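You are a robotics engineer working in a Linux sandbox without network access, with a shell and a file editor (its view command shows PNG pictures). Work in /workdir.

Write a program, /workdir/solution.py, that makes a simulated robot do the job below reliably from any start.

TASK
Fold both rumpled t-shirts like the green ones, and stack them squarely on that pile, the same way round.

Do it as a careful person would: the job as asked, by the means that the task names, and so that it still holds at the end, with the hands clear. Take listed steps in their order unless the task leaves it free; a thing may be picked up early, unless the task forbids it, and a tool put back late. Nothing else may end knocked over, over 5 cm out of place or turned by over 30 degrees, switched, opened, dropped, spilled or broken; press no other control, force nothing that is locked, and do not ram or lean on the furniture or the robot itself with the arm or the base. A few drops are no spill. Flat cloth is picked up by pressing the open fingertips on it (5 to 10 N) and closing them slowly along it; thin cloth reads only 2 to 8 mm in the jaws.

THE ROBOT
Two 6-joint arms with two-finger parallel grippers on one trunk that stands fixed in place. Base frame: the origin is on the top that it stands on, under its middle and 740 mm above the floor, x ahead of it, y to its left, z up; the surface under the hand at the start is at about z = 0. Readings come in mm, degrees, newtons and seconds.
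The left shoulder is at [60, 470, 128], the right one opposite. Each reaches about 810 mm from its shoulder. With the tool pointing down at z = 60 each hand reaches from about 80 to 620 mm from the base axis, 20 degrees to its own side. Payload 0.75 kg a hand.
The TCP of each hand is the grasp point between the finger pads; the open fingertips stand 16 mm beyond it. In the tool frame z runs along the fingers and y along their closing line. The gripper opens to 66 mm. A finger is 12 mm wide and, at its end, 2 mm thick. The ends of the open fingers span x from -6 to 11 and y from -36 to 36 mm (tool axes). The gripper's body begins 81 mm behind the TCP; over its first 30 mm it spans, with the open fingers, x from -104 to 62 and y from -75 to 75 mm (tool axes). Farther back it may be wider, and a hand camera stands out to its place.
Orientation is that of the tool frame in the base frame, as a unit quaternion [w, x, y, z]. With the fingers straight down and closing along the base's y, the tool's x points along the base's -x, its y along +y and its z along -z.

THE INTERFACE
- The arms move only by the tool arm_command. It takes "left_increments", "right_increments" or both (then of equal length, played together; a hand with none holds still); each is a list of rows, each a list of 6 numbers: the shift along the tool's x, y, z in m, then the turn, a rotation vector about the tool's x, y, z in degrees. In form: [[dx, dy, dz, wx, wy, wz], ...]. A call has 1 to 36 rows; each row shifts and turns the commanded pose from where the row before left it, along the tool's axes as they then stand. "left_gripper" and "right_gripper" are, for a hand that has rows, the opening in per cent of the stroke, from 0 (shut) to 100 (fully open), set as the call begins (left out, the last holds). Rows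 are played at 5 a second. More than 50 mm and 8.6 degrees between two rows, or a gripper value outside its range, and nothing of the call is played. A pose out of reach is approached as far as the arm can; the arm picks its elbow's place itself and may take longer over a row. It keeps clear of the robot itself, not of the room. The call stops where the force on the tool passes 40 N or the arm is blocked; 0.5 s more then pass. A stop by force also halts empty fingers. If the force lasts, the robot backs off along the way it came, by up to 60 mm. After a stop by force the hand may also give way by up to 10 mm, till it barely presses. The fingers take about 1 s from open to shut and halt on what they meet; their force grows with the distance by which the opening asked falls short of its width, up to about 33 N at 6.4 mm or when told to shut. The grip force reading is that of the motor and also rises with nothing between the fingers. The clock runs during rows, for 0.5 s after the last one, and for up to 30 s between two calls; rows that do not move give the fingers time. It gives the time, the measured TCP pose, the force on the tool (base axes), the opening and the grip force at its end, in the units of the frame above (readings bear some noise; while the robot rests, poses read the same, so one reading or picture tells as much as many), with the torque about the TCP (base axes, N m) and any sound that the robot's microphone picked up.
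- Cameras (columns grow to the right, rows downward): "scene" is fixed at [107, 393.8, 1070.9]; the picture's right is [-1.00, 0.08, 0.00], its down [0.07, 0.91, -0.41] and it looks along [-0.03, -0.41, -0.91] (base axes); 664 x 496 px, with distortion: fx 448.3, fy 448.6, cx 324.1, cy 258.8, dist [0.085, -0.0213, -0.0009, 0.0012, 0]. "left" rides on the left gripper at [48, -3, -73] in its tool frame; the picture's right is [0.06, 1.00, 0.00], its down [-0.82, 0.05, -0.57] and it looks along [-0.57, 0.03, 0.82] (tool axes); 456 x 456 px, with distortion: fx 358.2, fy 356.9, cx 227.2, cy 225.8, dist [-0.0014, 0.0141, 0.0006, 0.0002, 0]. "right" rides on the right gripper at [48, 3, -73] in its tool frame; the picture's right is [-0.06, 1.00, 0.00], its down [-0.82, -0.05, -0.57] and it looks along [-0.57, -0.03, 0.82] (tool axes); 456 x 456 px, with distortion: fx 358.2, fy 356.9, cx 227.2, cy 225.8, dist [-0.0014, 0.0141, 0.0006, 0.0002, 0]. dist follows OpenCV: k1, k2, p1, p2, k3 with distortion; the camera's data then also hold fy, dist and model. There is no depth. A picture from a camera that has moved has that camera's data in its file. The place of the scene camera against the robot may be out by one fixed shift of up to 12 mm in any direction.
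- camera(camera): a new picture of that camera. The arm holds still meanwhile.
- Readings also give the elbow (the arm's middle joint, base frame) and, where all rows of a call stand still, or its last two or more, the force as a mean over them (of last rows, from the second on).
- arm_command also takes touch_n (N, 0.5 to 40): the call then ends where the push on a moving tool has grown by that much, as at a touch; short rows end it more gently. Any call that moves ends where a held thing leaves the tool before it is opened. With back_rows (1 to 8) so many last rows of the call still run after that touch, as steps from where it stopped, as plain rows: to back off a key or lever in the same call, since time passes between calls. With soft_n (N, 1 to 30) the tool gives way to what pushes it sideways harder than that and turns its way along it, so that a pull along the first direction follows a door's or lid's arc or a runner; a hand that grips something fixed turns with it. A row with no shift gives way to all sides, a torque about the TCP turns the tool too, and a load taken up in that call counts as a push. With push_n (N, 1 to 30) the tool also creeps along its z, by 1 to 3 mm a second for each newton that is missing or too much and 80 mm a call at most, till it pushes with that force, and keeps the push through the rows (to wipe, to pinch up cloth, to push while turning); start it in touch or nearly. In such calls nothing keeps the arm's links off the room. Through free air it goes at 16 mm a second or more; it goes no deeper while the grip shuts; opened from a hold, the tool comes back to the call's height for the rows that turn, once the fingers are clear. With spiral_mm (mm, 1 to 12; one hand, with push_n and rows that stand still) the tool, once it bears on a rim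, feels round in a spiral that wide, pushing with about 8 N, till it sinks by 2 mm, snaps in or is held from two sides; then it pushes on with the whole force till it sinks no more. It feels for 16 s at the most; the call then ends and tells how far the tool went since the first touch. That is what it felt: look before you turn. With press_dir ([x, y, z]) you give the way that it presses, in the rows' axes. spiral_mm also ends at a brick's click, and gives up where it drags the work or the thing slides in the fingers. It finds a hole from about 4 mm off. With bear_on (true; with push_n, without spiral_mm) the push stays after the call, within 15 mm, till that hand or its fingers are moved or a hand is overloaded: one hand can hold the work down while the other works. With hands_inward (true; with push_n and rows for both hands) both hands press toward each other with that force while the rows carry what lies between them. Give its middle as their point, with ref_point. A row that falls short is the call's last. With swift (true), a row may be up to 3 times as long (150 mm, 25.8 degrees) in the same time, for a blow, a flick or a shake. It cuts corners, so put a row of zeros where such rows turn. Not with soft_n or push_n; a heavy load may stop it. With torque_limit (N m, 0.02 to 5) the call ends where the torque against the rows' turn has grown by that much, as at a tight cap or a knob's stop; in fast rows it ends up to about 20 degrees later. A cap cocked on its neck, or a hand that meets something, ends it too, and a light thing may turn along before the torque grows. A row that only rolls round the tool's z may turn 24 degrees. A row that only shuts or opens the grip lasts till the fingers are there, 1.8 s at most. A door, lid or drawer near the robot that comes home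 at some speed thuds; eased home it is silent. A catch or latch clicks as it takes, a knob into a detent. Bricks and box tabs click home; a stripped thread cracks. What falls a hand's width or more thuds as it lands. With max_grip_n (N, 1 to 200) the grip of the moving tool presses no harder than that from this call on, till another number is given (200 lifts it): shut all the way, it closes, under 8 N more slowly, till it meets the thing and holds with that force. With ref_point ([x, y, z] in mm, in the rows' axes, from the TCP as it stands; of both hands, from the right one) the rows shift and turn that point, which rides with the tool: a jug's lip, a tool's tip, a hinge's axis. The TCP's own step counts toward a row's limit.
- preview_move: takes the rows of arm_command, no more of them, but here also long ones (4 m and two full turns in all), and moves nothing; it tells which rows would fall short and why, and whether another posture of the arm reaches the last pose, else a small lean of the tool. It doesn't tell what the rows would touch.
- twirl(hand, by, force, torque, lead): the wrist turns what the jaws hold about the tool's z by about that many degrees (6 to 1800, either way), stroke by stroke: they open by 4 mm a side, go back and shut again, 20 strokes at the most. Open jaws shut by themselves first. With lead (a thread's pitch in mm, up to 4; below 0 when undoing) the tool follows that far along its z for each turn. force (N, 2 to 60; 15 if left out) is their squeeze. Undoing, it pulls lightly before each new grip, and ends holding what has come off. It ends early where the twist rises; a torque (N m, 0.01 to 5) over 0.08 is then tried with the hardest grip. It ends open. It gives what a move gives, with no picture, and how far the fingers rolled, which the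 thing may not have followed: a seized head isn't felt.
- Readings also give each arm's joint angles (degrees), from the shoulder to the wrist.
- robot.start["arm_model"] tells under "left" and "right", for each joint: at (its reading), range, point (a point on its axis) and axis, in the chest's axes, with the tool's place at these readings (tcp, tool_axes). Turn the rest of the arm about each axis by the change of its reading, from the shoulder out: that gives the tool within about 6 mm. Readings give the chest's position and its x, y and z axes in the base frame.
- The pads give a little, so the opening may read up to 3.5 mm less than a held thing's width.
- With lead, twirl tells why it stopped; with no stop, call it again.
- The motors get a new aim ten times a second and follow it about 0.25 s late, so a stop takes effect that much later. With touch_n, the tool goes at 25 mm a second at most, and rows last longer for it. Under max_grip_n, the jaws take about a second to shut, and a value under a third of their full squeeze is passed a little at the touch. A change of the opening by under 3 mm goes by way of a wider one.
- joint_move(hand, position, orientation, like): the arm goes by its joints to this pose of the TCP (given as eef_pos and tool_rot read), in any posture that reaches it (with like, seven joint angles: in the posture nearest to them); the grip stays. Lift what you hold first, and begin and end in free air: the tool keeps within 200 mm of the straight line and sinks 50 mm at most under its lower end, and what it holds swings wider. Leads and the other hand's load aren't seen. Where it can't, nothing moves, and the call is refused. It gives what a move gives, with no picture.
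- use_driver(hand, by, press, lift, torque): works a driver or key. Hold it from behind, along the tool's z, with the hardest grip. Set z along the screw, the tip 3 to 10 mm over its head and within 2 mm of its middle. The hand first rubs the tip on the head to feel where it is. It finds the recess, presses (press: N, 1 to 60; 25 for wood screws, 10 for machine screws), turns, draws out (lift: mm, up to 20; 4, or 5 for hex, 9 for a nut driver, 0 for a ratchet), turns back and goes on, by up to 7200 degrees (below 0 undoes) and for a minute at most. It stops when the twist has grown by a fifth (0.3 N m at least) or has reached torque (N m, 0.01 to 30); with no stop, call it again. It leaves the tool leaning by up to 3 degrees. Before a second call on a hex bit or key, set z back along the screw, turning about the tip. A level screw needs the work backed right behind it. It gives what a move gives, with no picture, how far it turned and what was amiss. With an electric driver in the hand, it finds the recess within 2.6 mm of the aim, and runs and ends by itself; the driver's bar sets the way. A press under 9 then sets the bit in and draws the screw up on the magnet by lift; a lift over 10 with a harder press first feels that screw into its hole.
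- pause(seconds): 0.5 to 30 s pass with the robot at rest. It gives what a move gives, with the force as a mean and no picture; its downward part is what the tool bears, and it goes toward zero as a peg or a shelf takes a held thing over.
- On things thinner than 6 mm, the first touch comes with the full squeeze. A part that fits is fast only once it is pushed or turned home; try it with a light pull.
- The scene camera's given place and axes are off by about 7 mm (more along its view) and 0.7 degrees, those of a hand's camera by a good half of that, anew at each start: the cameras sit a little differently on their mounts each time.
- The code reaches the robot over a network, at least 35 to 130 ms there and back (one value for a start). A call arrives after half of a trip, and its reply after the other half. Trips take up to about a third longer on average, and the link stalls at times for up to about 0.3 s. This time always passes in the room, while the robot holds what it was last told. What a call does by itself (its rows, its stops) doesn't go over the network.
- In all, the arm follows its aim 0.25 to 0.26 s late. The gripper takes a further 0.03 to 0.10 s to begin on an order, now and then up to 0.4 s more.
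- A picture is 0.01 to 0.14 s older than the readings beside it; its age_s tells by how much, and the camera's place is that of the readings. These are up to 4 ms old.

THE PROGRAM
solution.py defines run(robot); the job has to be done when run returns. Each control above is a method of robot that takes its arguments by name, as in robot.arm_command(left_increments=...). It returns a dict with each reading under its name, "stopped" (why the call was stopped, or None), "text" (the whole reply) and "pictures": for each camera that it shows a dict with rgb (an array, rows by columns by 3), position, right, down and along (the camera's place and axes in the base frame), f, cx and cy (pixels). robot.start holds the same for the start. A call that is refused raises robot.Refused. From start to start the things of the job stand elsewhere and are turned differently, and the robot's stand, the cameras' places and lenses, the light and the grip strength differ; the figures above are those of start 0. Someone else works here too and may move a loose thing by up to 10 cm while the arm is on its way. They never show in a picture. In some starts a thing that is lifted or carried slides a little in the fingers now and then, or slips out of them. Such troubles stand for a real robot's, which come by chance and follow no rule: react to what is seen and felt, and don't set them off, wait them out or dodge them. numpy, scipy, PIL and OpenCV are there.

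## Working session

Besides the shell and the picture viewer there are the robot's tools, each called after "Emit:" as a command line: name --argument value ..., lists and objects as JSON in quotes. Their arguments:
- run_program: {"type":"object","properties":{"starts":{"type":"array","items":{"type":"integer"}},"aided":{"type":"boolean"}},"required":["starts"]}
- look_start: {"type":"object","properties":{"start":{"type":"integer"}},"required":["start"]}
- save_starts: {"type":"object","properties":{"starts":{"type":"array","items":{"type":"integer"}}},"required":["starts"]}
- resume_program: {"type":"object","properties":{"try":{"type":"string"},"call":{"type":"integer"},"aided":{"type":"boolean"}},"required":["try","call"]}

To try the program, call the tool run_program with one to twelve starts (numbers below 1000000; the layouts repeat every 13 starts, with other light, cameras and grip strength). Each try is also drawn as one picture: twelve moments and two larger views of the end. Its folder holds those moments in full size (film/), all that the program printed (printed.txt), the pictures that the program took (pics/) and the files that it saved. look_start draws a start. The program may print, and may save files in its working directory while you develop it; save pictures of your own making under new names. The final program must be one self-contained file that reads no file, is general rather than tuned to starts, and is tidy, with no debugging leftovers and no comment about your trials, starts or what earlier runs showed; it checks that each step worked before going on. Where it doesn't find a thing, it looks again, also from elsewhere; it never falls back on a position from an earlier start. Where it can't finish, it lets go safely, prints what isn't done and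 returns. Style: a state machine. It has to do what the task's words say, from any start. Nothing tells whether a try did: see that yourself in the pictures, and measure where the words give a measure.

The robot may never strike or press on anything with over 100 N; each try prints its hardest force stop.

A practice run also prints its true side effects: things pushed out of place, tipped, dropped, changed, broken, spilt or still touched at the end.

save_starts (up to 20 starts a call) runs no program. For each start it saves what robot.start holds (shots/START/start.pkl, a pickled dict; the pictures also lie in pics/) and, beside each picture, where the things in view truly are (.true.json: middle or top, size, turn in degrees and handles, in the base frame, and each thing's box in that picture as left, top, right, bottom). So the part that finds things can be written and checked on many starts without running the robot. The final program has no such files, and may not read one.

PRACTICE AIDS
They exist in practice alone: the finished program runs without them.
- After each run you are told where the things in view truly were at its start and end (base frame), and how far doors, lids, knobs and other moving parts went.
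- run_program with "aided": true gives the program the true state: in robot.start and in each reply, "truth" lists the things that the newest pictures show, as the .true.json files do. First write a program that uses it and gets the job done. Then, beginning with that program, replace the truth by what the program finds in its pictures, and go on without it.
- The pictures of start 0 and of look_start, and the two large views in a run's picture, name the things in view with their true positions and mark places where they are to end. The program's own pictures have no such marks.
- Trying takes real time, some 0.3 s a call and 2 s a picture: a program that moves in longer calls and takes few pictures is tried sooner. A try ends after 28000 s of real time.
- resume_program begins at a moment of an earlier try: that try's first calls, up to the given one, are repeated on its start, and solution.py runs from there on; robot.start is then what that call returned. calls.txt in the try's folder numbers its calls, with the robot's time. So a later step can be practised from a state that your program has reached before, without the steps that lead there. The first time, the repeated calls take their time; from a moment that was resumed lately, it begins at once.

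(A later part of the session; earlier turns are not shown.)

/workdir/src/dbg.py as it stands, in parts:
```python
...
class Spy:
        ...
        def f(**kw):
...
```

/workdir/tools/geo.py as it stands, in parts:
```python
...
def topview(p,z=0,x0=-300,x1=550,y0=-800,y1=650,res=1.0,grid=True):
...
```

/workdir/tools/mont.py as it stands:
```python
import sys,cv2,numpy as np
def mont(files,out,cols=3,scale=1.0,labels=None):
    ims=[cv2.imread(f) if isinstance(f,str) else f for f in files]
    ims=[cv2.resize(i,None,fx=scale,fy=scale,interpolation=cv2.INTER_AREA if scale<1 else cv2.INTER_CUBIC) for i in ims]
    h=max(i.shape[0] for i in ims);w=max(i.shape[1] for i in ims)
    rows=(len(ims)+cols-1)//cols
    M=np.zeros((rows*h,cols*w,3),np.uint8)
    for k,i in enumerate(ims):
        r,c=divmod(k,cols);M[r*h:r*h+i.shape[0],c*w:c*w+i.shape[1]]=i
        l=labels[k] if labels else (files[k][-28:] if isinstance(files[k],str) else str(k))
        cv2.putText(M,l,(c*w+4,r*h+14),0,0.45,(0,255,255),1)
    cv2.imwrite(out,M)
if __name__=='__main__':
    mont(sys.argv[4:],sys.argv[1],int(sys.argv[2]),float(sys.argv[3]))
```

Emit:
run_program --starts '[1,2,3,4,5,6,7,8,9,10,11,12]' --aided true

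```text
start 1: the program ran to its end; ended at 34 s after 16 calls; force stops 0; side effects: tee blue is still touched; picture: runs/007_start1/film.png
truly, at the start (base frame, mm): yellow t-shirt middle [287.0, -356.0, 22.0], its own corners (two of the hem, then the upper outer ends) [[317.0, -332.0, 6.0], [337.0, -341.0, 2.0], [261.0, -305.0, 3.0], [363.0, -396.0, 1.0]], the middle of its top edge [246.0, -377.0, 4.0], 25% lying open; blue t-shirt middle [74.0, 215.0, 22.0], its own corners (two of the hem, then the upper outer ends) [[157.0, 189.0, 2.0], [110.0, 291.0, 1.0], [51.0, 300.0, 1.0], [143.0, 116.0, 1.0]], the middle of its top edge [18.0, 240.0, 2.0], 26% lying open; folded green t-shirt middle [350.0, 294.0, 30.0], turned 91.0 degrees; folded green t-shirt middle [344.0, 288.0, 10.0], turned 89.0 degrees; grey plug middle [433.0, -706.0, 6.0], turned 0.0 degrees; blue plug middle [386.0, -731.0, 7.0], turned 0.0 degrees; black plug middle [339.0, -741.0, 6.0], turned 0.0 degrees
truly, at the end (base frame, mm): yellow t-shirt middle [287.0, -356.0, 22.0], its own corners (two of the hem, then the upper outer ends) [[317.0, -332.0, 6.0], [337.0, -341.0, 2.0], [261.0, -305.0, 3.0], [363.0, -396.0, 1.0]], the middle of its top edge [246.0, -377.0, 4.0], 25% lying open; blue t-shirt middle [276.0, 167.0, 46.0], its own corners (two of the hem, then the upper outer ends) [[291.0, 74.0, 2.0], [295.0, 85.0, 38.0], [207.0, 101.0, 1.0], [295.0, 158.0, 46.0]], the middle of its top edge [272.0, 195.0, 100.0], 20% lying open; folded green t-shirt middle [350.0, 294.0, 30.0], turned 91.0 degrees; folded green t-shirt middle [344.0, 288.0, 10.0], turned 89.0 degrees
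CRASH "solution.py", line 207, in move
    raise Blocked(why or "a pose was out of reach")
<run_path>.Blocked: stopped in row 1 (right hand): the arm was blocked; the commanded pose is now the measured one

start 2: the program ran to its end; ended at 90 s after 42 calls; force stops 0; side effects: none; picture: runs/007_start2/film.png
truly, at the start (base frame, mm): yellow t-shirt middle [377.0, -374.0, 22.0], its own corners (two of the hem, then the upper outer ends) [[408.0, -353.0, 6.0], [428.0, -363.0, 2.0], [355.0, -322.0, 3.0], [451.0, -420.0, 1.0]], the middle of its top edge [335.0, -393.0, 4.0], 25% lying open; blue t-shirt middle [82.0, 243.0, 22.0], its own corners (two of the hem, then the upper outer ends) [[167.0, 226.0, 2.0], [110.0, 322.0, 1.0], [49.0, 324.0, 1.0], [163.0, 153.0, 1.0]], the middle of its top edge [24.0, 261.0, 2.0], 25% lying open; folded green t-shirt middle [350.0, 294.0, 30.0], turned 91.0 degrees; folded green t-shirt middle [344.0, 288.0, 10.0], turned 89.0 degrees; black plug middle [339.0, -741.0, 6.0], turned 0.0 degrees; grey plug middle [433.0, -706.0, 6.0], turned 0.0 degrees
truly, at the end (base frame, mm): yellow t-shirt middle [254.0, -107.0, 4.0], its own corners (two of the hem, then the upper outer ends) [[447.0, 42.0, 4.0], [449.0, -240.0, 12.0], [169.0, -324.0, 27.0], [150.0, 116.0, 5.0]], the middle of its top edge [95.0, -108.0, 2.0], 93% lying open; blue t-shirt middle [82.0, 243.0, 22.0], its own corners (two of the hem, then the upper outer ends) [[167.0, 226.0, 2.0], [110.0, 322.0, 1.0], [49.0, 324.0, 1.0], [163.0, 153.0, 1.0]], the middle of its top edge [24.0, 261.0, 2.0], 25% lying open; folded green t-shirt middle [350.0, 294.0, 30.0], turned 91.0 degrees; folded green t-shirt middle [344.0, 288.0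, 10.0], turned 89.0 degrees; grey plug middle [433.0, -706.0, 6.0], turned 0.0 degrees; red plug middle [292.0, -699.0, 7.0], turned 0.0 degrees; blue plug middle [386.0, -731.0, 7.0], turned 0.0 degrees; black plug middle [339.0, -741.0, 6.0], turned 0.0 degrees

start 3: the program ran to its end; ended at 96 s after 42 calls; force stops 0; side effects: none; picture: runs/007_start3/film.png
truly, at the start (base frame, mm): yellow t-shirt middle [385.0, -447.0, 22.0], its own corners (two of the hem, then the upper outer ends) [[417.0, -427.0, 6.0], [436.0, -437.0, 2.0], [364.0, -395.0, 3.0], [458.0, -494.0, 1.0]], the middle of its top edge [342.0, -465.0, 4.0], 25% lying open; blue t-shirt middle [88.0, 241.0, 22.0], its own corners (two of the hem, then the upper outer ends) [[175.0, 244.0, 2.0], [97.0, 325.0, 1.0], [38.0, 314.0, 1.0], [186.0, 171.0, 1.0]], the middle of its top edge [27.0, 246.0, 2.0], 25% lying open; folded green t-shirt middle [350.0, 294.0, 30.0], turned 91.0 degrees; folded green t-shirt middle [344.0, 288.0, 10.0], turned 89.0 degrees; red plug middle [292.0, -699.0, 7.0], turned 0.0 degrees
truly, at the end (base frame, mm): yellow t-shirt middle [385.0, -447.0, 22.0], its own corners (two of the hem, then the upper outer ends) [[417.0, -427.0, 6.0], [436.0, -437.0, 2.0], [364.0, -395.0, 3.0], [458.0, -494.0, 1.0]], the middle of its top edge [342.0, -465.0, 4.0], 25% lying open; blue t-shirt middle [246.0, -91.0, 6.0], its own corners (two of the hem, then the upper outer ends) [[441.0, -207.0, 8.0], [398.0, 77.0, 3.0], [175.0, 111.0, 1.0], [185.0, -319.0, 22.0]], the middle of its top edge [242.0, -102.0, 8.0], 72% lying open; folded green t-shirt middle [350.0, 294.0, 30.0], turned 91.0 degrees; folded green t-shirt middle [344.0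, 288.0, 10.0], turned 89.0 degrees; red plug middle [292.0, -699.0, 7.0], turned 0.0 degrees

start 4: the program ran to its end; ended at 88 s after 42 calls; force stops 0; side effects: none; picture: runs/007_start4/film.png
truly, at the start (base frame, mm): yellow t-shirt middle [330.0, -370.0, 22.0], its own corners (two of the hem, then the upper outer ends) [[353.0, -340.0, 6.0], [375.0, -343.0, 2.0], [292.0, -329.0, 3.0], [415.0, -389.0, 1.0]], the middle of its top edge [296.0, -402.0, 4.0], 25% lying open; blue t-shirt middle [41.0, 238.0, 22.0], its own corners (two of the hem, then the upper outer ends) [[127.0, 253.0, 2.0], [38.0, 322.0, 1.0], [-19.0, 302.0, 1.0], [149.0, 183.0, 1.0]], the middle of its top edge [-20.0, 234.0, 2.0], 25% lying open; folded green t-shirt middle [350.0, 294.0, 30.0], turned 91.0 degrees; folded green t-shirt middle [344.0, 288.0, 10.0], turned 89.0 degrees; red plug middle [292.0, -699.0, 7.0], turned 0.0 degrees
truly, at the end (base frame, mm): yellow t-shirt middle [329.0, -92.0, 5.0], its own corners (two of the hem, then the upper outer ends) [[134.0, -194.0, 21.0], [154.0, 57.0, 2.0], [458.0, 66.0, 8.0], [422.0, -243.0, 14.0]], the middle of its top edge [492.0, -102.0, 2.0], 86% lying open; blue t-shirt middle [41.0, 238.0, 22.0], its own corners (two of the hem, then the upper outer ends) [[127.0, 253.0, 2.0], [38.0, 322.0, 1.0], [-19.0, 302.0, 1.0], [149.0, 183.0, 1.0]], the middle of its top edge [-20.0, 234.0, 2.0], 25% lying open; folded green t-shirt middle [350.0, 294.0, 30.0], turned 91.0 degrees; folded green t-shirt middle [344.0, 288.0, 10.0], turned 89.0 degrees; grey plug middle [433.0, -706.0, 6.0], turned 0.0 degrees; red plug middle [292.0, -699.0, 7.0], turned 0.0 degrees; blue plug middle [386.0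, -731.0, 7.0], turned 0.0 degrees; black plug middle [339.0, -741.0, 6.0], turned 0.0 degrees

start 5: the program ran to its end; ended at 74 s after 36 calls; force stops 0; side effects: tee blue is still touched; picture: runs/007_start5/film.png
truly, at the start (base frame, mm): yellow t-shirt middle [312.0, -364.0, 22.0], its own corners (two of the hem, then the upper outer ends) [[346.0, -347.0, 6.0], [364.0, -359.0, 2.0], [296.0, -310.0, 3.0], [380.0, -418.0, 1.0]], the middle of its top edge [268.0, -378.0, 4.0], 25% lying open; blue t-shirt middle [85.0, 235.0, 22.0], its own corners (two of the hem, then the upper outer ends) [[172.0, 228.0, 2.0], [104.0, 318.0, 1.0], [44.0, 313.0, 1.0], [175.0, 154.0, 1.0]], the middle of its top edge [25.0, 248.0, 2.0], 25% lying open; folded green t-shirt middle [350.0, 294.0, 30.0], turned 91.0 degrees; folded green t-shirt middle [344.0, 288.0, 10.0], turned 89.0 degrees; black plug middle [339.0, -741.0, 6.0], turned 0.0 degrees
truly, at the end (base frame, mm): yellow t-shirt middle [311.0, -364.0, 22.0], its own corners (two of the hem, then the upper outer ends) [[346.0, -347.0, 6.0], [364.0, -359.0, 2.0], [294.0, -309.0, 4.0], [380.0, -418.0, 1.0]], the middle of its top edge [268.0, -378.0, 5.0], 25% lying open; blue t-shirt middle [286.0, -116.0, 36.0], its own corners (two of the hem, then the upper outer ends) [[216.0, -266.0, 139.0], [316.0, -282.0, 4.0], [454.0, 2.0, 5.0], [345.0, -61.0, 3.0]], the middle of its top edge [215.0, 37.0, 3.0], 52% lying open
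CRASH ^^^^^^^^^^^^^^^^^^^^^^^^^^^^^^^^^^^^^^^^^^^^^^^^^^^^^^^^^^^^^^^
  File "solution.py", line 207, in move
    raise Blocked(why or "a pose was out of reach")
<run_path>.Blocked: a pose was out of reach

start 6: the program ran to its end; ended at 85 s after 42 calls; force stops 0; side effects: none; picture: runs/007_start6/film.png
truly, at the start (base frame, mm): yellow t-shirt middle [303.0, -458.0, 22.0], its own corners (two of the hem, then the upper outer ends) [[337.0, -441.0, 6.0], [355.0, -454.0, 2.0], [289.0, -403.0, 3.0], [369.0, -514.0, 1.0]], the middle of its top edge [259.0, -470.0, 4.0], 25% lying open; blue t-shirt middle [86.0, 204.0, 22.0], its own corners (two of the hem, then the upper outer ends) [[170.0, 183.0, 2.0], [118.0, 282.0, 1.0], [58.0, 287.0, 1.0], [161.0, 110.0, 1.0]], the middle of its top edge [29.0, 226.0, 2.0], 26% lying open; folded green t-shirt middle [350.0, 294.0, 30.0], turned 91.0 degrees; folded green t-shirt middle [344.0, 289.0, 10.0], turned 89.0 degrees
truly, at the end (base frame, mm): yellow t-shirt middle [224.0, -55.0, 7.0], its own corners (two of the hem, then the upper outer ends) [[400.0, 79.0, 2.0], [380.0, -216.0, 7.0], [152.0, -261.0, 6.0], [161.0, 156.0, 11.0]], the middle of its top edge [239.0, -53.0, 6.0], 69% lying open; blue t-shirt middle [86.0, 204.0, 22.0], its own corners (two of the hem, then the upper outer ends) [[170.0, 183.0, 2.0], [118.0, 282.0, 1.0], [58.0, 287.0, 1.0], [162.0, 109.0, 1.0]], the middle of its top edge [29.0, 226.0, 2.0], 25% lying open; folded green t-shirt middle [350.0, 294.0, 30.0], turned 91.0 degrees; folded green t-shirt middle [344.0, 289.0, 10.0], turned 89.0 degrees; red plug middle [292.0, -698.0, 7.0], turned 0.0 degrees

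start 7: the program ran to its end; ended at 87 s after 42 calls; force stops 0; side effects: none; picture: runs/007_start7/film.png
truly, at the start (base frame, mm): yellow t-shirt middle [319.0, -372.0, 22.0], its own corners (two of the hem, then the upper outer ends) [[351.0, -351.0, 6.0], [370.0, -361.0, 2.0], [297.0, -320.0, 3.0], [392.0, -418.0, 1.0]], the middle of its top edge [277.0, -391.0, 4.0], 25% lying open; blue t-shirt middle [73.0, 216.0, 22.0], its own corners (two of the hem, then the upper outer ends) [[157.0, 193.0, 2.0], [106.0, 293.0, 1.0], [46.0, 300.0, 1.0], [147.0, 120.0, 1.0]], the middle of its top edge [16.0, 239.0, 2.0], 26% lying open; folded green t-shirt middle [350.0, 294.0, 30.0], turned 91.0 degrees; folded green t-shirt middle [344.0, 288.0, 10.0], turned 89.0 degrees
truly, at the end (base frame, mm): yellow t-shirt middle [318.0, -372.0, 22.0], its own corners (two of the hem, then the upper outer ends) [[350.0, -351.0, 6.0], [370.0, -361.0, 2.0], [296.0, -320.0, 4.0], [392.0, -418.0, 1.0]], the middle of its top edge [277.0, -391.0, 5.0], 25% lying open; blue t-shirt middle [245.0, -77.0, 6.0], its own corners (two of the hem, then the upper outer ends) [[417.0, -229.0, 12.0], [428.0, 53.0, 11.0], [164.0, 147.0, 11.0], [167.0, -285.0, 24.0]], the middle of its top edge [232.0, -69.0, 6.0], 73% lying open; folded green t-shirt middle [350.0, 294.0, 30.0], turned 91.0 degrees; folded green t-shirt middle [344.0, 288.0, 10.0], turned 89.0 degrees

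start 8: the program ran to its end; ended at 87 s after 42 calls; force stops 0; side effects: none; picture: runs/007_start8/film.png
truly, at the start (base frame, mm): yellow t-shirt middle [277.0, -397.0, 22.0], its own corners (two of the hem, then the upper outer ends) [[314.0, -389.0, 6.0], [328.0, -405.0, 2.0], [274.0, -341.0, 3.0], [330.0, -466.0, 1.0]], the middle of its top edge [231.0, -400.0, 4.0], 25% lying open; blue t-shirt middle [83.0, 235.0, 22.0], its own corners (two of the hem, then the upper outer ends) [[169.0, 243.0, 2.0], [88.0, 319.0, 1.0], [29.0, 305.0, 1.0], [185.0, 170.0, 1.0]], the middle of its top edge [22.0, 237.0, 2.0], 26% lying open; folded green t-shirt middle [350.0, 294.0, 30.0], turned 91.0 degrees; folded green t-shirt middle [344.0, 288.0, 10.0], turned 89.0 degrees; red plug middle [292.0, -699.0, 7.0], turned 0.0 degrees; grey plug middle [433.0, -706.0, 6.0], turned 0.0 degrees; blue plug middle [386.0, -731.0, 7.0], turned 0.0 degrees; black plug middle [339.0, -741.0, 6.0], turned 0.0 degrees
truly, at the end (base frame, mm): yellow t-shirt middle [345.0, -66.0, 4.0], its own corners (two of the hem, then the upper outer ends) [[155.0, 50.0, 2.0], [148.0, -208.0, 10.0], [468.0, -212.0, 15.0], [423.0, 149.0, 17.0]], the middle of its top edge [504.0, -59.0, -31.0], 89% lying open; blue t-shirt middle [83.0, 235.0, 22.0], its own corners (two of the hem, then the upper outer ends) [[169.0, 243.0, 2.0], [88.0, 319.0, 1.0], [29.0, 305.0, 1.0], [185.0, 170.0, 1.0]], the middle of its top edge [22.0, 237.0, 2.0], 26% lying open; folded green t-shirt middle [350.0, 294.0, 30.0], turned 91.0 degrees; folded green t-shirt middle [344.0, 288.0, 10.0], turned 89.0 degrees; grey plug middle [433.0, -706.0, 6.0], turned 0.0 degrees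; red plug middle [292.0, -699.0, 7.0], turned 0.0 degrees; blue plug middle [386.0, -731.0, 7.0], turned 0.0 degrees; black plug middle [339.0, -741.0, 6.0], turned 0.0 degrees

start 9: the program ran to its end; ended at 97 s after 42 calls; force stops 0; side effects: none; picture: runs/007_start9/film.png
truly, at the start (base frame, mm): yellow t-shirt middle [324.0, -480.0, 22.0], its own corners (two of the hem, then the upper outer ends) [[358.0, -464.0, 6.0], [376.0, -477.0, 2.0], [310.0, -425.0, 3.0], [390.0, -536.0, 1.0]], the middle of its top edge [279.0, -492.0, 4.0], 25% lying open; blue t-shirt middle [92.0, 243.0, 22.0], its own corners (two of the hem, then the upper outer ends) [[178.0, 228.0, 2.0], [119.0, 323.0, 1.0], [58.0, 324.0, 1.0], [174.0, 154.0, 1.0]], the middle of its top edge [33.0, 260.0, 2.0], 26% lying open; folded green t-shirt middle [350.0, 294.0, 30.0], turned 91.0 degrees; folded green t-shirt middle [344.0, 288.0, 10.0], turned 89.0 degrees; grey plug middle [433.0, -706.0, 6.0], turned 0.0 degrees; blue plug middle [386.0, -731.0, 7.0], turned 0.0 degrees
truly, at the end (base frame, mm): yellow t-shirt middle [324.0, -480.0, 22.0], its own corners (two of the hem, then the upper outer ends) [[358.0, -464.0, 6.0], [376.0, -477.0, 2.0], [310.0, -425.0, 3.0], [390.0, -536.0, 1.0]], the middle of its top edge [279.0, -492.0, 4.0], 25% lying open; blue t-shirt middle [287.0, -82.0, 8.0], its own corners (two of the hem, then the upper outer ends) [[169.0, -219.0, 14.0], [195.0, -6.0, 24.0], [390.0, 9.0, 15.0], [392.0, -253.0, 8.0]], the middle of its top edge [450.0, -83.0, 2.0], 67% lying open; folded green t-shirt middle [350.0, 294.0, 30.0], turned 91.0 degrees; folded green t-shirt middle [344.0, 288.0, 10.0], turned 89.0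 degrees; grey plug middle [433.0, -706.0, 6.0], turned 0.0 degrees; blue plug middle [386.0, -731.0, 7.0], turned 0.0 degrees

start 10: the program ran to its end; ended at 85 s after 42 calls; force stops 0; side effects: none; picture: runs/007_start10/film.png
truly, at the start (base frame, mm): yellow t-shirt middle [341.0, -380.0, 22.0], its own corners (two of the hem, then the upper outer ends) [[376.0, -366.0, 6.0], [393.0, -380.0, 2.0], [330.0, -325.0, 3.0], [403.0, -441.0, 1.0]], the middle of its top edge [296.0, -389.0, 4.0], 25% lying open; blue t-shirt middle [36.0, 263.0, 22.0], its own corners (two of the hem, then the upper outer ends) [[119.0, 289.0, 2.0], [22.0, 347.0, 1.0], [-32.0, 320.0, 1.0], [149.0, 222.0, 1.0]], the middle of its top edge [-25.0, 252.0, 2.0], 25% lying open; folded green t-shirt middle [350.0, 294.0, 30.0], turned 91.0 degrees; folded green t-shirt middle [344.0, 288.0, 10.0], turned 89.0 degrees; grey plug middle [433.0, -706.0, 6.0], turned 0.0 degrees; blue plug middle [386.0, -731.0, 7.0], turned 0.0 degrees; black plug middle [339.0, -741.0, 6.0], turned 0.0 degrees
truly, at the end (base frame, mm): yellow t-shirt middle [233.0, -125.0, 6.0], its own corners (two of the hem, then the upper outer ends) [[377.0, 59.0, 11.0], [429.0, -225.0, 11.0], [191.0, -354.0, 11.0], [140.0, 66.0, 17.0]], the middle of its top edge [230.0, -138.0, 6.0], 71% lying open; blue t-shirt middle [36.0, 263.0, 22.0], its own corners (two of the hem, then the upper outer ends) [[119.0, 289.0, 2.0], [22.0, 347.0, 1.0], [-32.0, 320.0, 1.0], [149.0, 222.0, 1.0]], the middle of its top edge [-25.0, 252.0, 2.0], 25% lying open; folded green t-shirt middle [350.0, 294.0, 30.0], turned 91.0 degrees; folded green t-shirt middle [344.0, 288.0, 10.0], turned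 89.0 degrees; grey plug middle [433.0, -706.0, 6.0], turned 0.0 degrees; red plug middle [292.0, -699.0, 7.0], turned 0.0 degrees; blue plug middle [386.0, -731.0, 7.0], turned 0.0 degrees; black plug middle [339.0, -741.0, 6.0], turned 0.0 degrees

start 11: the program ran to its end; ended at 91 s after 42 calls; force stops 0; side effects: none; picture: runs/007_start11/film.png
truly, at the start (base frame, mm): yellow t-shirt middle [297.0, -391.0, 22.0], its own corners (two of the hem, then the upper outer ends) [[320.0, -361.0, 6.0], [342.0, -365.0, 2.0], [259.0, -349.0, 3.0], [382.0, -411.0, 1.0]], the middle of its top edge [263.0, -423.0, 4.0], 25% lying open; blue t-shirt middle [40.0, 232.0, 22.0], its own corners (two of the hem, then the upper outer ends) [[125.0, 253.0, 2.0], [32.0, 316.0, 1.0], [-24.0, 292.0, 1.0], [151.0, 184.0, 1.0]], the middle of its top edge [-20.0, 224.0, 2.0], 26% lying open; folded green t-shirt middle [350.0, 294.0, 30.0], turned 91.0 degrees; folded green t-shirt middle [344.0, 289.0, 10.0], turned 89.0 degrees
truly, at the end (base frame, mm): yellow t-shirt middle [297.0, -391.0, 22.0], its own corners (two of the hem, then the upper outer ends) [[320.0, -361.0, 6.0], [342.0, -365.0, 2.0], [259.0, -349.0, 3.0], [382.0, -411.0, 1.0]], the middle of its top edge [263.0, -423.0, 4.0], 25% lying open; blue t-shirt middle [226.0, -76.0, 7.0], its own corners (two of the hem, then the upper outer ends) [[427.0, -183.0, 7.0], [368.0, 85.0, 2.0], [146.0, 89.0, 4.0], [188.0, -263.0, 35.0]], the middle of its top edge [199.0, -76.0, 10.0], 69% lying open; folded green t-shirt middle [350.0, 294.0, 30.0], turned 91.0 degrees; folded green t-shirt middle [344.0, 289.0, 10.0], turned 89.0 degrees

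start 12: the program ran to its end; ended at 69 s after 39 calls; force stops 1, the hardest at 47 N; side effects: tee yellow is still touched; picture: runs/007_start12/film.png
truly, at the start (base frame, mm): yellow t-shirt middle [340.0, -459.0, 22.0], its own corners (two of the hem, then the upper outer ends) [[366.0, -432.0, 6.0], [387.0, -437.0, 2.0], [306.0, -414.0, 3.0], [422.0, -487.0, 1.0]], the middle of its top edge [303.0, -487.0, 4.0], 25% lying open; blue t-shirt middle [26.0, 257.0, 22.0], its own corners (two of the hem, then the upper outer ends) [[108.0, 283.0, 2.0], [12.0, 340.0, 1.0], [-42.0, 313.0, 1.0], [139.0, 216.0, 1.0]], the middle of its top edge [-35.0, 245.0, 2.0], 26% lying open; folded green t-shirt middle [350.0, 294.0, 30.0], turned 91.0 degrees; folded green t-shirt middle [344.0, 289.0, 10.0], turned 89.0 degrees; red plug middle [292.0, -698.0, 7.0], turned 0.0 degrees
truly, at the end (base frame, mm): yellow t-shirt middle [351.0, -89.0, 4.0], its own corners (two of the hem, then the upper outer ends) [[214.0, -196.0, 23.0], [202.0, 50.0, 18.0], [449.0, 124.0, 8.0], [453.0, -286.0, 18.0]], the middle of its top edge [504.0, -83.0, -31.0], 85% lying open; blue t-shirt middle [26.0, 257.0, 22.0], its own corners (two of the hem, then the upper outer ends) [[108.0, 283.0, 2.0], [12.0, 340.0, 1.0], [-42.0, 313.0, 1.0], [139.0, 216.0, 1.0]], the middle of its top edge [-35.0, 245.0, 2.0], 26% lying open; folded green t-shirt middle [344.0, 289.0, 10.0], turned 89.0 degrees; folded green t-shirt middle [350.0, 294.0, 30.0], turned 91.0 degrees
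CRASH path>.Blocked: stopped in row 20 (left hand): the force on the tool passed its limit at 47 N (the readings are from after the stop) (hand on the other arm); the commanded pose is now the measured one
```

```bash
cd /workdir; for s in 1 2 3 4 5 6 7 8 9 10 11 12; do echo == $s $(stat -c %y runs/007_start$s/rec/000_start.pkl | cut -c12-19) $(tail -1 runs/007_start$s/log.txt | cut -c1-8); grep -h -E "STOP|text|stretched|Blocked" runs/007_start$s/log.txt | grep -v " r n=.*STOP"| cut -c1-230; done
```

```text
== 1 02:09:35
[  263]    #16 t=33.6 l n=28 p=[269.3, 211.5, 157.7] F=[-0.4, 10.7, -3.7] o=49.4 ff=0.1 left_gripper=100 STOP stopped in row 1 (right hand): the arm was blocked; the commanded pose is now the measured one
[  263]       text: stops so far: 1
    raise Blocked(why or "a pose was out of reach")
<run_path>.Blocked: stopped in row 1 (right hand): the arm was blocked; the commanded pose is now the measured one
== 2 02:09:34 [ 710]
[  468]    #24 t=50.6 l n=18 p=[347.3, 80.0, 339.2] F=[-3.7, 4.2, -5.5] o=2.5 ff=22.0 touch_n=7 STOP stopped in row 7 (left hand): the force on the tool changed by as much as was asked; the commanded pose now li
[  468] stretched True 380.38
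[  662]    #37 t=80.0 l n=12 p=[341.1, 93.4, 423.4] F=[-1.7, 1.8, -2.5] o=3.8 ff=5.0 touch_n=7 STOP stopped in row 7 (left hand): the force on the tool changed by as much as was asked; the commanded pose now li
[  662] stretched True 396.6
== 3 02:09:53 [ 714]
[  455]    #24 t=56.5 l n=18 p=[346.3, 68.2, 325.9] F=[-2.2, 3.0, -3.7] o=4.0 ff=33.5 touch_n=7 STOP stopped in row 3 (left hand): the force on the tool changed by as much as was asked; the commanded pose now li
[  455] stretched True 344.09
[  673]    #37 t=85.5 l n=12 p=[345.3, 76.9, 420.1] F=[-1.4, 2.0, -2.5] o=4.0 ff=32.9 touch_n=7 STOP stopped in row 3 (left hand): the force on the tool changed by as much as was asked; the commanded pose now li
[  673] stretched True 363.31
== 4 02:09:57 [ 649]
[  436]    #24 t=51.4 l n=18 p=[342.4, 63.4, 336.7] F=[0.5, -2.0, 0.2] o=3.5 ff=32.9 touch_n=7 STOP stopped in row 8 (left hand): the force on the tool changed by as much as was asked; the commanded pose now li
[  436] stretched True 340.38
[  595]    #37 t=77.4 l n=12 p=[331.9, 3.0, 412.7] F=[0.0, -3.9, 1.6] o=2.6 ff=32.7 touch_n=7 STOP stopped in row 3 (right hand): the force on the tool changed by as much as was asked; the commanded pose now l
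[  595] stretched True 210.09
== 5 02:09:33
[  440]    #24 t=51.7 l n=18 p=[347.8, 65.2, 333.2] F=[-2.3, 3.6, -2.3] o=2.4 ff=32.6 touch_n=7 STOP stopped in row 5 (left hand): the force on the tool changed by as much as was asked; the commanded pose now li
[  440] stretched True 346.29
[  594]       text: left hand out of reach, approached as far as the arm can: row 4 (row 4: the arm can't take that pose from this posture; short by 22.0 mm and 8.0 degrees)
    raise Blocked(why or "a pose was out of reach")
<run_path>.Blocked: a pose was out of reach
== 6 02:09:57 [ 673]
[  414]    #24 t=47.6 l n=18 p=[345.2, 79.7, 337.0] F=[-2.6, 4.0, -4.3] o=3.6 ff=22.9 touch_n=7 STOP stopped in row 5 (left hand): the force on the tool changed by as much as was asked; the commanded pose now li
[  414] stretched True 376.92
[  610]    #37 t=74.3 l n=12 p=[336.9, 93.2, 421.8] F=[-0.9, -1.8, 1.7] o=4.8 ff=22.6 touch_n=7 STOP stopped in row 8 (left hand): the force on the tool changed by as much as was asked; the commanded pose now li
[  610] stretched True 399.01
== 7 02:09:34 [ 595]
[  340]    #24 t=48.0 l n=18 p=[343.7, 75.2, 333.4] F=[-2.3, 3.7, -4.2] o=3.4 ff=23.1 touch_n=7 STOP stopped in row 7 (left hand): the force on the tool changed by as much as was asked; the commanded pose now li
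[  340] stretched True 366.68
[  527]    #37 t=77.0 l n=12 p=[343.1, 96.1, 424.7] F=[-1.2, 0.9, -0.5] o=3.1 ff=23.2 touch_n=7 STOP stopped in row 8 (left hand): the force on the tool changed by as much as was asked; the commanded pose now li
[  527] stretched True 405.47
== 8 02:09:56 [ 627]
[  384]    #24 t=48.5 l n=18 p=[346.2, 76.0, 337.1] F=[-3.4, 4.6, -3.5] o=3.0 ff=28.2 touch_n=7 STOP stopped in row 7 (left hand): the force on the tool changed by as much as was asked; the commanded pose now li
[  384] stretched True 370.01
[  556]    #37 t=76.7 l n=12 p=[341.7, 7.5, 412.2] F=[-2.3, 3.6, -4.1] o=2.6 ff=28.1 touch_n=7 STOP stopped in row 3 (left hand): the force on the tool changed by as much as was asked; the commanded pose now li
[  556] stretched True 221.92
== 9 02:09:36 [ 724]
[  463]    #24 t=56.7 l n=18 p=[340.1, 41.0, 332.5] F=[2.0, -3.5, 2.1] o=3.4 ff=6.4 touch_n=7 STOP stopped in row 5 (left hand): the force on the tool changed by as much as was asked; the commanded pose now li
[  463] stretched True 300.04
[  678]    #37 t=86.8 l n=12 p=[320.7, -5.4, 407.4] F=[1.9, -6.9, 4.0] o=2.1 ff=31.3 touch_n=7 STOP stopped in row 4 (right hand): the force on the tool changed by as much as was asked; the commanded pose now l
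[  678] stretched True 198.87
== 10 02:09:34 [ 633]
[  372]    #24 t=48.8 l n=18 p=[344.9, 75.6, 336.6] F=[-3.8, 4.1, -5.2] o=3.4 ff=32.9 touch_n=7 STOP stopped in row 6 (left hand): the force on the tool changed by as much as was asked; the commanded pose now li
[  372] stretched True 368.84
[  549]    #37 t=74.5 l n=12 p=[336.8, 111.4, 419.9] F=[-1.0, 0.3, -3.7] o=1.9 ff=32.6 touch_n=7 STOP stopped in row 11 (right hand): the force on the tool changed by as much as was asked; the commanded pose now 
[  549] stretched True 432.8
== 11 02:09:59 [ 669]
[  389]    #24 t=53.2 l n=18 p=[347.3, 85.2, 334.0] F=[-3.6, 4.7, -4.6] o=4.3 ff=9.5 touch_n=7 STOP stopped in row 6 (left hand): the force on the tool changed by as much as was asked; the commanded pose now li
[  389] stretched True 387.93
[  602]    #37 t=79.9 l n=12 p=[337.8, 68.7, 417.6] F=[-0.5, -2.1, -0.2] o=4.0 ff=32.9 touch_n=7 STOP stopped in row 3 (right hand): the force on the tool changed by as much as was asked; the commanded pose now l
[  602] stretched True 345.96
== 12 02:09:58
[  310]    #24 t=41.7 l n=18 p=[346.0, 77.4, 337.2] F=[-2.9, 4.0, -4.4] o=3.1 ff=31.7 touch_n=7 STOP stopped in row 5 (left hand): the force on the tool changed by as much as was asked; the commanded pose now li
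[  310] stretched True 377.62
[  466]    #37 t=63.6 l n=12 p=[338.3, 2.7, 415.3] F=[-2.0, 3.2, -4.6] o=4.2 ff=32.8 touch_n=7 STOP stopped in row 2 (left hand): the force on the tool changed by as much as was asked; the commanded pose now li
[  466] stretched True 207.93
[  514]    #39 t=68.6 l n=20 p=[206.7, 31.5, 26.3] F=[-0.1, -3.3, 1.2] o=3.8 ff=32.6  STOP stopped in row 20 (left hand): the force on the tool passed its limit at 47 N (the readings are from after the
[  514]       text: stops so far: 1, the hardest at 47 N
    raise Blocked(why or "a pose was out of reach")
<run_path>.Blocked: stopped in row 20 (left hand): the force on the tool passed its limit at 47 N (the readings are from after the stop) (hand on the other arm); the commanded pose is now the measured one
```

```bash
cd /workdir; cat > tools/tv.py <<'E'
import sys,glob;sys.path.insert(0,'/workdir/tools')
from geo import *
from mont import mont
def tv(f,res=1.6,x0=0,x1=540,y0=-420,y1=250,z=4,truth=True):
    d=pickle.load(open(f,'rb'));cam=f.split('_')[-1][:-4];p=d['pictures'][cam]
    im=topview(p,z,x0,x1,y0,y1,res)
    for t in (d.get('truth') or []) if truth else []:
        if 'own_corners' in t:
            for k,(q,c) in enumerate(zip(t['own_corners']+[t['neck']],[(0,0,255),(0,0,255),(255,0,255),(255,0,255),(0,255,0)])):
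                cv2.circle(im,(int((y1-q[1])/res),int((x1-q[0])/res)),3,c,-1)
    return im
if __name__=='__main__':
    run,idx=sys.argv[1],[int(i) for i in sys.argv[2].split(',')];ims=[];lab=[]
    kw=eval('dict('+(sys.argv[3] if len(sys.argv)>3 else '')+')');cols=kw.pop('cols',4);only=kw.pop('only',None)
    for d in sorted(glob.glob(f'/workdir/runs/{run}_*'),key=lambda d:int(d.split('start')[-1])):
        if only and int(d.split('start')[-1]) not in only: continue
        fs=sorted(glob.glob(d+'/rec/*scene.pkl'))
        for i in idx:
            if -len(fs)<=i<len(fs): ims.append(tv(fs[i],**kw));lab.append('     '+d.split('_')[-1]+' '+fs[i][-13:-10])
    mont(ims,'/workdir/pics/m1.png',cols,1,lab)
E
python3 tools/tv.py 007 4; cp pics/m1.png pics/m2.png; python3 tools/tv.py 007 6 cols=3,res=1.25
```

```text
(no output)
```

View /workdir/pics/m2.png

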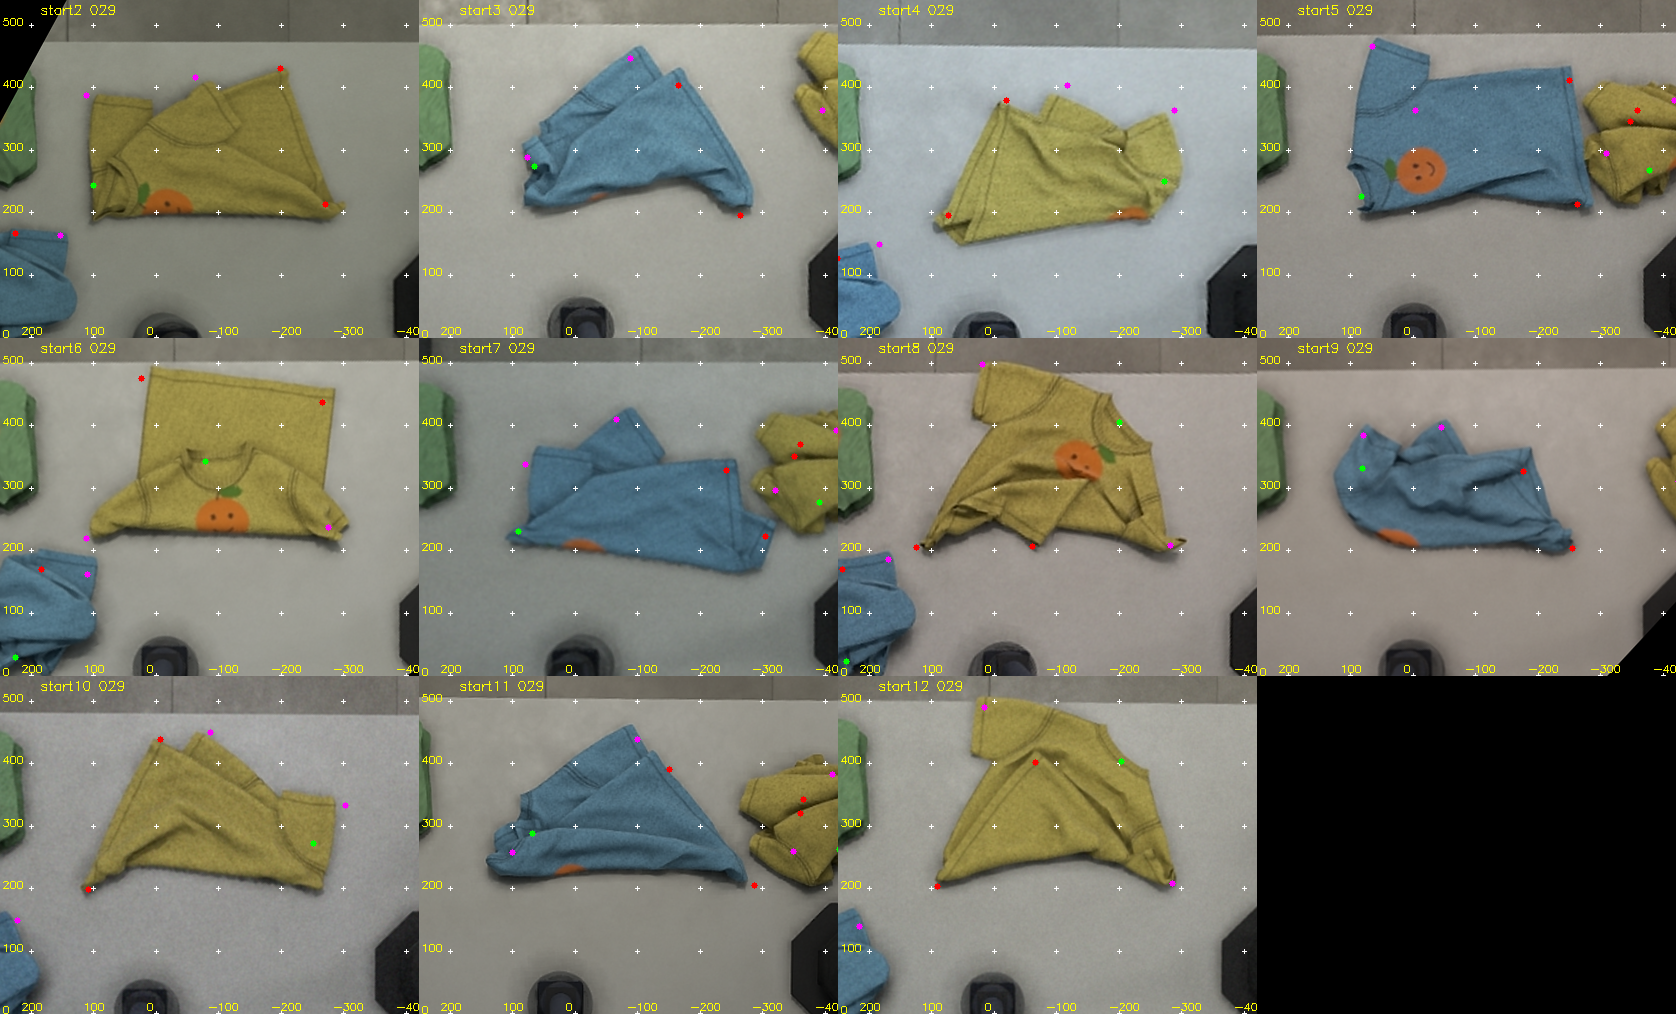

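View /workdir/pics/m1.png

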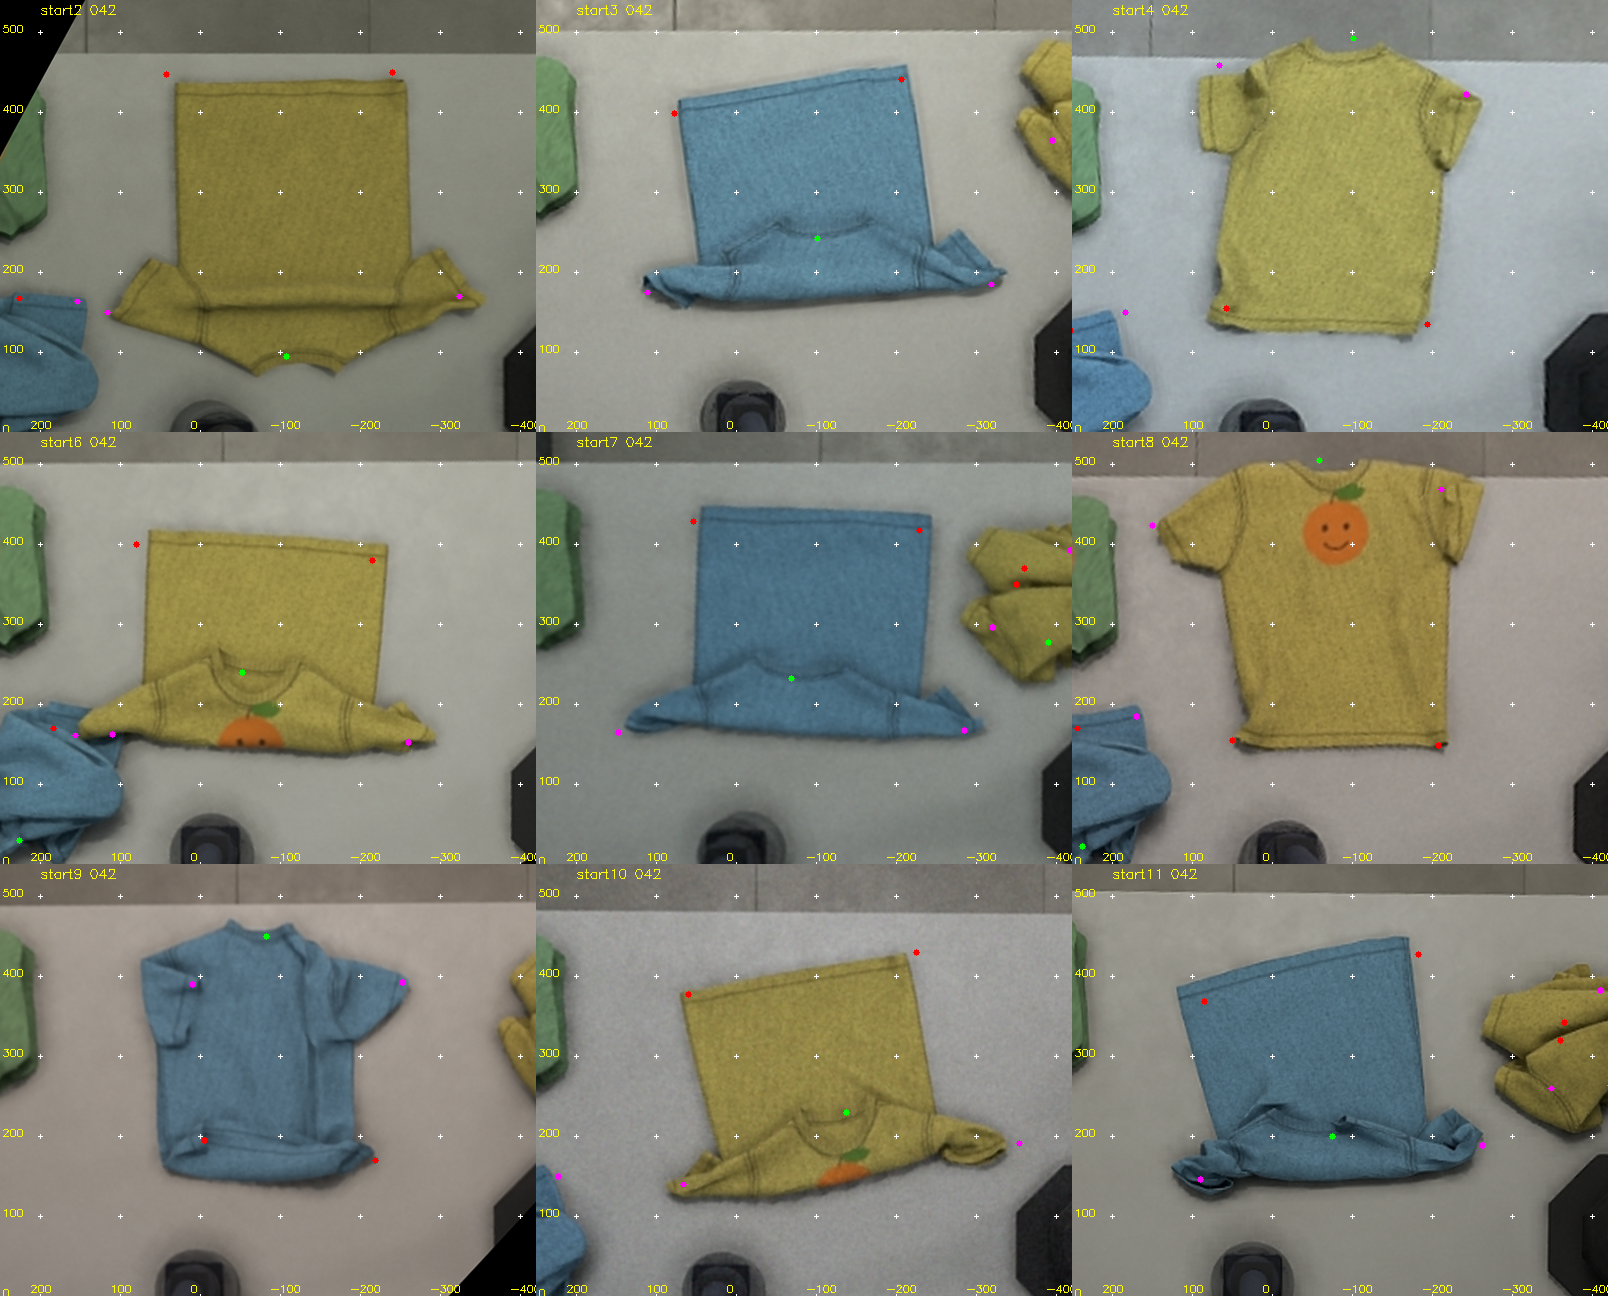

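```bash
cd /workdir; grep -v -E "name|pic" runs/007_start8/log.txt | awk '!/ r n=/ || NR<14' | cut -c1-135; for s in 1 3 9 11; do echo $s; grep -h -E "match|pinched" runs/007_start$s/log.txt | cut -c8-100; done;  python3 tools/mont.py pics/m1.png 5 0.6 $(for s in 1 4 9 11; do ls runs/007_start$s/pics/*t.png | grep -v 000_; done)
```

```text
[    0] {'left': array([ 3.15070217, -4.69275909,  0.37406285]), 'right': array([0.67269582, 3.04869721, 0.17299583])}
[    1]    #1 t=1.4 l n=4 p=[385.0, 470.7, 244.1] F=[3.9, 0.5, 1.4] o=66.0 ff=0.0  
[    1]    #1 t=1.4 r n=4 p=[381.1, -559.1, 313.9] F=[-2.6, 1.2, -3.7] o=66.0 ff=0.1  
[    3] [array([ 0.08826412, -0.59348047], dtype=float32), array([-0.33257657,  0.19614302], dtype=float32)]
[    3] [([344.0, -484.0], 0.45), ([362.0, -456.0], 0.43), ([380.0, -380.0], 0.42), ([356.0, -334.0], 0.37), ([302.0, -310.0], 0.34)]
[    6]    #3 t=4.8 r n=11 p=[297.4, -317.0, 74.1] F=[0.2, -0.2, 0.9] o=43.9 ff=0.1 right_gripper=67 
[    7] match right [294.1, -319.0] [0.0, 0.0] [0.0, 10.0] 0.98
[    9]    #5 t=6.0 r n=2 p=[297.4, -308.6, 32.1] F=[0.4, 0.2, 1.2] o=43.9 ff=0.1  
[   18]    #6 t=7.4 r n=4 p=[297.5, -308.5, 21.3] F=[0.5, 0.3, 2.1] o=43.9 ff=0.0 push_n=6 
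[   44]    #7 t=10.0 r n=1 p=[299.5, -308.6, 17.4] F=[1.1, 0.0, 7.4] o=2.3 ff=27.7 push_n=6 right_gripper=0 
[   44] pinched right [298.4, -310.1, 1.4] 2.3
[   91]    #8 t=15.8 l n=26 p=[379.7, 400.8, 246.0] F=[-2.0, 1.1, -1.9] o=66.0 ff=0.0  
[   91]    #8 t=15.8 r n=26 p=[274.3, -237.1, 304.7] F=[2.3, 2.5, 1.3] o=2.3 ff=28.0  
[   91] err [4.8, 2.6, -1.4, 0.0, -0.2, -0.3]
[   95] [([282.0, -400.0], 0.38), ([402.0, -358.0], 0.4), ([258.0, -120.0], 0.31), ([232.0, -276.0], 0.34)]
[  126]    #10 t=20.1 l n=16 p=[266.3, -117.8, 44.1] F=[-1.5, 4.2, -0.1] o=43.9 ff=0.1 left_gripper=67 
[  129] match left [266.2, -131.3] [0.0, 6.0] [-4.0, 4.0] 0.99
[  137]    #12 t=21.3 l n=2 p=[264.5, -126.7, 33.3] F=[0.3, 0.9, 1.7] o=43.9 ff=0.1  
[  149]    #13 t=22.8 l n=4 p=[264.9, -127.5, 20.5] F=[-4.1, 9.2, 4.1] o=44.2 ff=0.3 push_n=6 
[  169]    #14 t=24.9 l n=1 p=[266.3, -132.3, 19.1] F=[-2.8, 6.8, 7.5] o=3.3 ff=27.5 push_n=6 left_gripper=0 
[  169] pinched left [266.9, -135.1, 3.2] 3.3
[  185]    #15 t=26.5 l n=4 p=[264.8, -132.0, 120.4] F=[3.3, -9.0, 0.1] o=3.0 ff=28.2  
[  237]    #16 t=31.3 l n=21 p=[265.8, 142.1, 299.9] F=[2.8, -3.2, 1.0] o=3.0 ff=27.8 right_gripper=100 
[  237] err [-1.5, -2.8, -5.2, -0.6, -0.4, 0.9]
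[  239] [([254.0, 4.0], 0.36), ([322.0, -6.0], 0.33), ([358.0, 28.0], 0.44), ([318.0, 182.0], 0.32)]
[  270] match right [313.9, 5.4] [-1.0, 7.0] [-3.0, 3.0] 0.97
[  334] pinched right [312.0, 9.2, 3.3] 4.3
[  361]    #23 t=46.5 l n=10 p=[344.5, 57.0, 342.2] F=[-3.3, 4.3, -4.4] o=3.0 ff=27.9  
[  361] D 328.82
[  384]    #24 t=48.5 l n=18 p=[346.2, 76.0, 337.1] F=[-3.4, 4.6, -3.5] o=3.0 ff=28.2 touch_n=7 STOP stopped in row 7 (left hand): the 
[  384] stretched True 370.01
[  429]    #26 t=52.9 l n=18 p=[212.4, 93.7, 29.3] F=[1.7, -3.9, -1.6] o=3.0 ff=27.7  
[  439]    #27 t=54.3 l n=1 p=[212.0, 94.8, 28.8] F=[1.4, -4.2, -0.7] o=50.5 ff=0.1 left_gripper=76 right_gripper=76 
[  447]    #28 t=58.9 l n=20 p=[384.2, 471.9, 239.9] F=[1.0, 0.2, -2.7] o=66.0 ff=0.0 left_gripper=100 right_gripper=100 
[  452]    #30 t=63.0 l n=14 p=[214.4, 111.5, 48.6] F=[0.1, 0.2, 1.8] o=43.9 ff=0.2 left_gripper=67 right_gripper=67 
[  457]    #33 t=64.5 l n=2 p=[216.0, 106.8, 28.3] F=[0.0, 0.7, 1.8] o=43.9 ff=0.1  
[  466]    #34 t=65.9 l n=4 p=[216.4, 106.1, 18.3] F=[-0.3, -0.5, 1.1] o=43.9 ff=0.0 push_n=6 
[  508]    #35 t=71.5 l n=1 p=[216.7, 104.9, 17.0] F=[0.3, -0.3, 7.0] o=2.6 ff=27.9 push_n=6 left_gripper=0 right_gripper=0 
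[  508] pinched left [215.9, 106.8, 1.0] 2.6
[  508] pinched right [225.4, -61.6, 2.8] 3.3
[  543]    #36 t=75.5 l n=17 p=[343.2, 4.8, 409.3] F=[0.3, -0.1, -1.6] o=2.6 ff=28.2  
[  556]    #37 t=76.7 l n=12 p=[341.7, 7.5, 412.2] F=[-2.3, 3.6, -4.1] o=2.6 ff=28.1 touch_n=7 STOP stopped in row 3 (left hand): the f
[  556] stretched True 221.92
[  608]    #39 t=81.5 l n=20 p=[166.0, 27.7, 22.0] F=[0.2, -2.3, -0.7] o=2.6 ff=28.0  
[  616]    #40 t=82.9 l n=1 p=[164.6, 27.9, 21.7] F=[0.9, -1.1, -0.3] o=49.8 ff=0.1 left_gripper=76 right_gripper=76 
[  625]    #41 t=86.7 l n=16 p=[382.1, 472.3, 242.5] F=[3.8, -0.2, 0.2] o=65.7 ff=0.1 left_gripper=100 right_gripper=100 
1
 match left [4.0, 205.5] [0.0, 0.0] [0.0, 14.0] 0.96
 pinched left [3.8, 216.6, 0.0] 3.0
 match right [296.5, 83.5] [0.0, 7.4] [-14.0, 9.4] 0.98
 pinched right [286.6, 97.7, -0.2] 4.3
3
 match left [27.3, 204.0] [0.0, 0.0] [-20.0, 8.0] 0.97
 pinched left [10.1, 210.2, 3.0] 3.2
 match right [335.8, 77.4] [-10.3, 4.1] [-12.3, 2.1] 0.88
 pinched right [328.2, 85.4, 2.4] 6.5
 match left [315.2, -84.9] [-14.0, 4.6] [-18.0, 6.6] 0.95
 pinched left [300.1, -81.8, 3.4] 4.0
 pinched left [284.6, 57.1, 5.5] 6.1
 pinched right [431.5, -88.7, 2.5] 3.2
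9
 match left [16.0, 224.4] [0.0, 0.0] [-24.0, -6.0] 0.97
 pinched left [-6.2, 216.0, 3.0] 2.3
 match right [345.1, 74.8] [-11.9, -3.0] [-11.9, 1.0] 0.99
 pinched right [339.2, 81.4, 6.0] 4.7
 match left [248.8, -203.1] [-13.9, -2.1] [-59.9, 17.9] 0.76
 pinched left [198.3, -195.0, 12.6] 3.4
 pinched left [319.3, -171.6, 12.3] 4.7
 pinched right [213.5, -238.2, 3.5] 4.4
11
 match left [-13.2, 209.1] [0.0, 0.0] [-18.0, -26.0] 0.95
 pinched left [-30.4, 183.0, 1.7] 2.3
 match right [296.5, 74.4] [-9.2, -13.3] [-17.2, -27.3] 0.98
 pinched right [283.2, 49.5, -0.7] 4.9
 match left [373.3, -87.0] [-13.7, -20.9] [-21.7, -22.9] 0.99
 pinched left [358.5, -114.0, 2.8] 4.3
 pinched left [259.3, 80.6, 6.9] 4.5
 pinched right [422.8, -96.0, 0.5] 3.1
```

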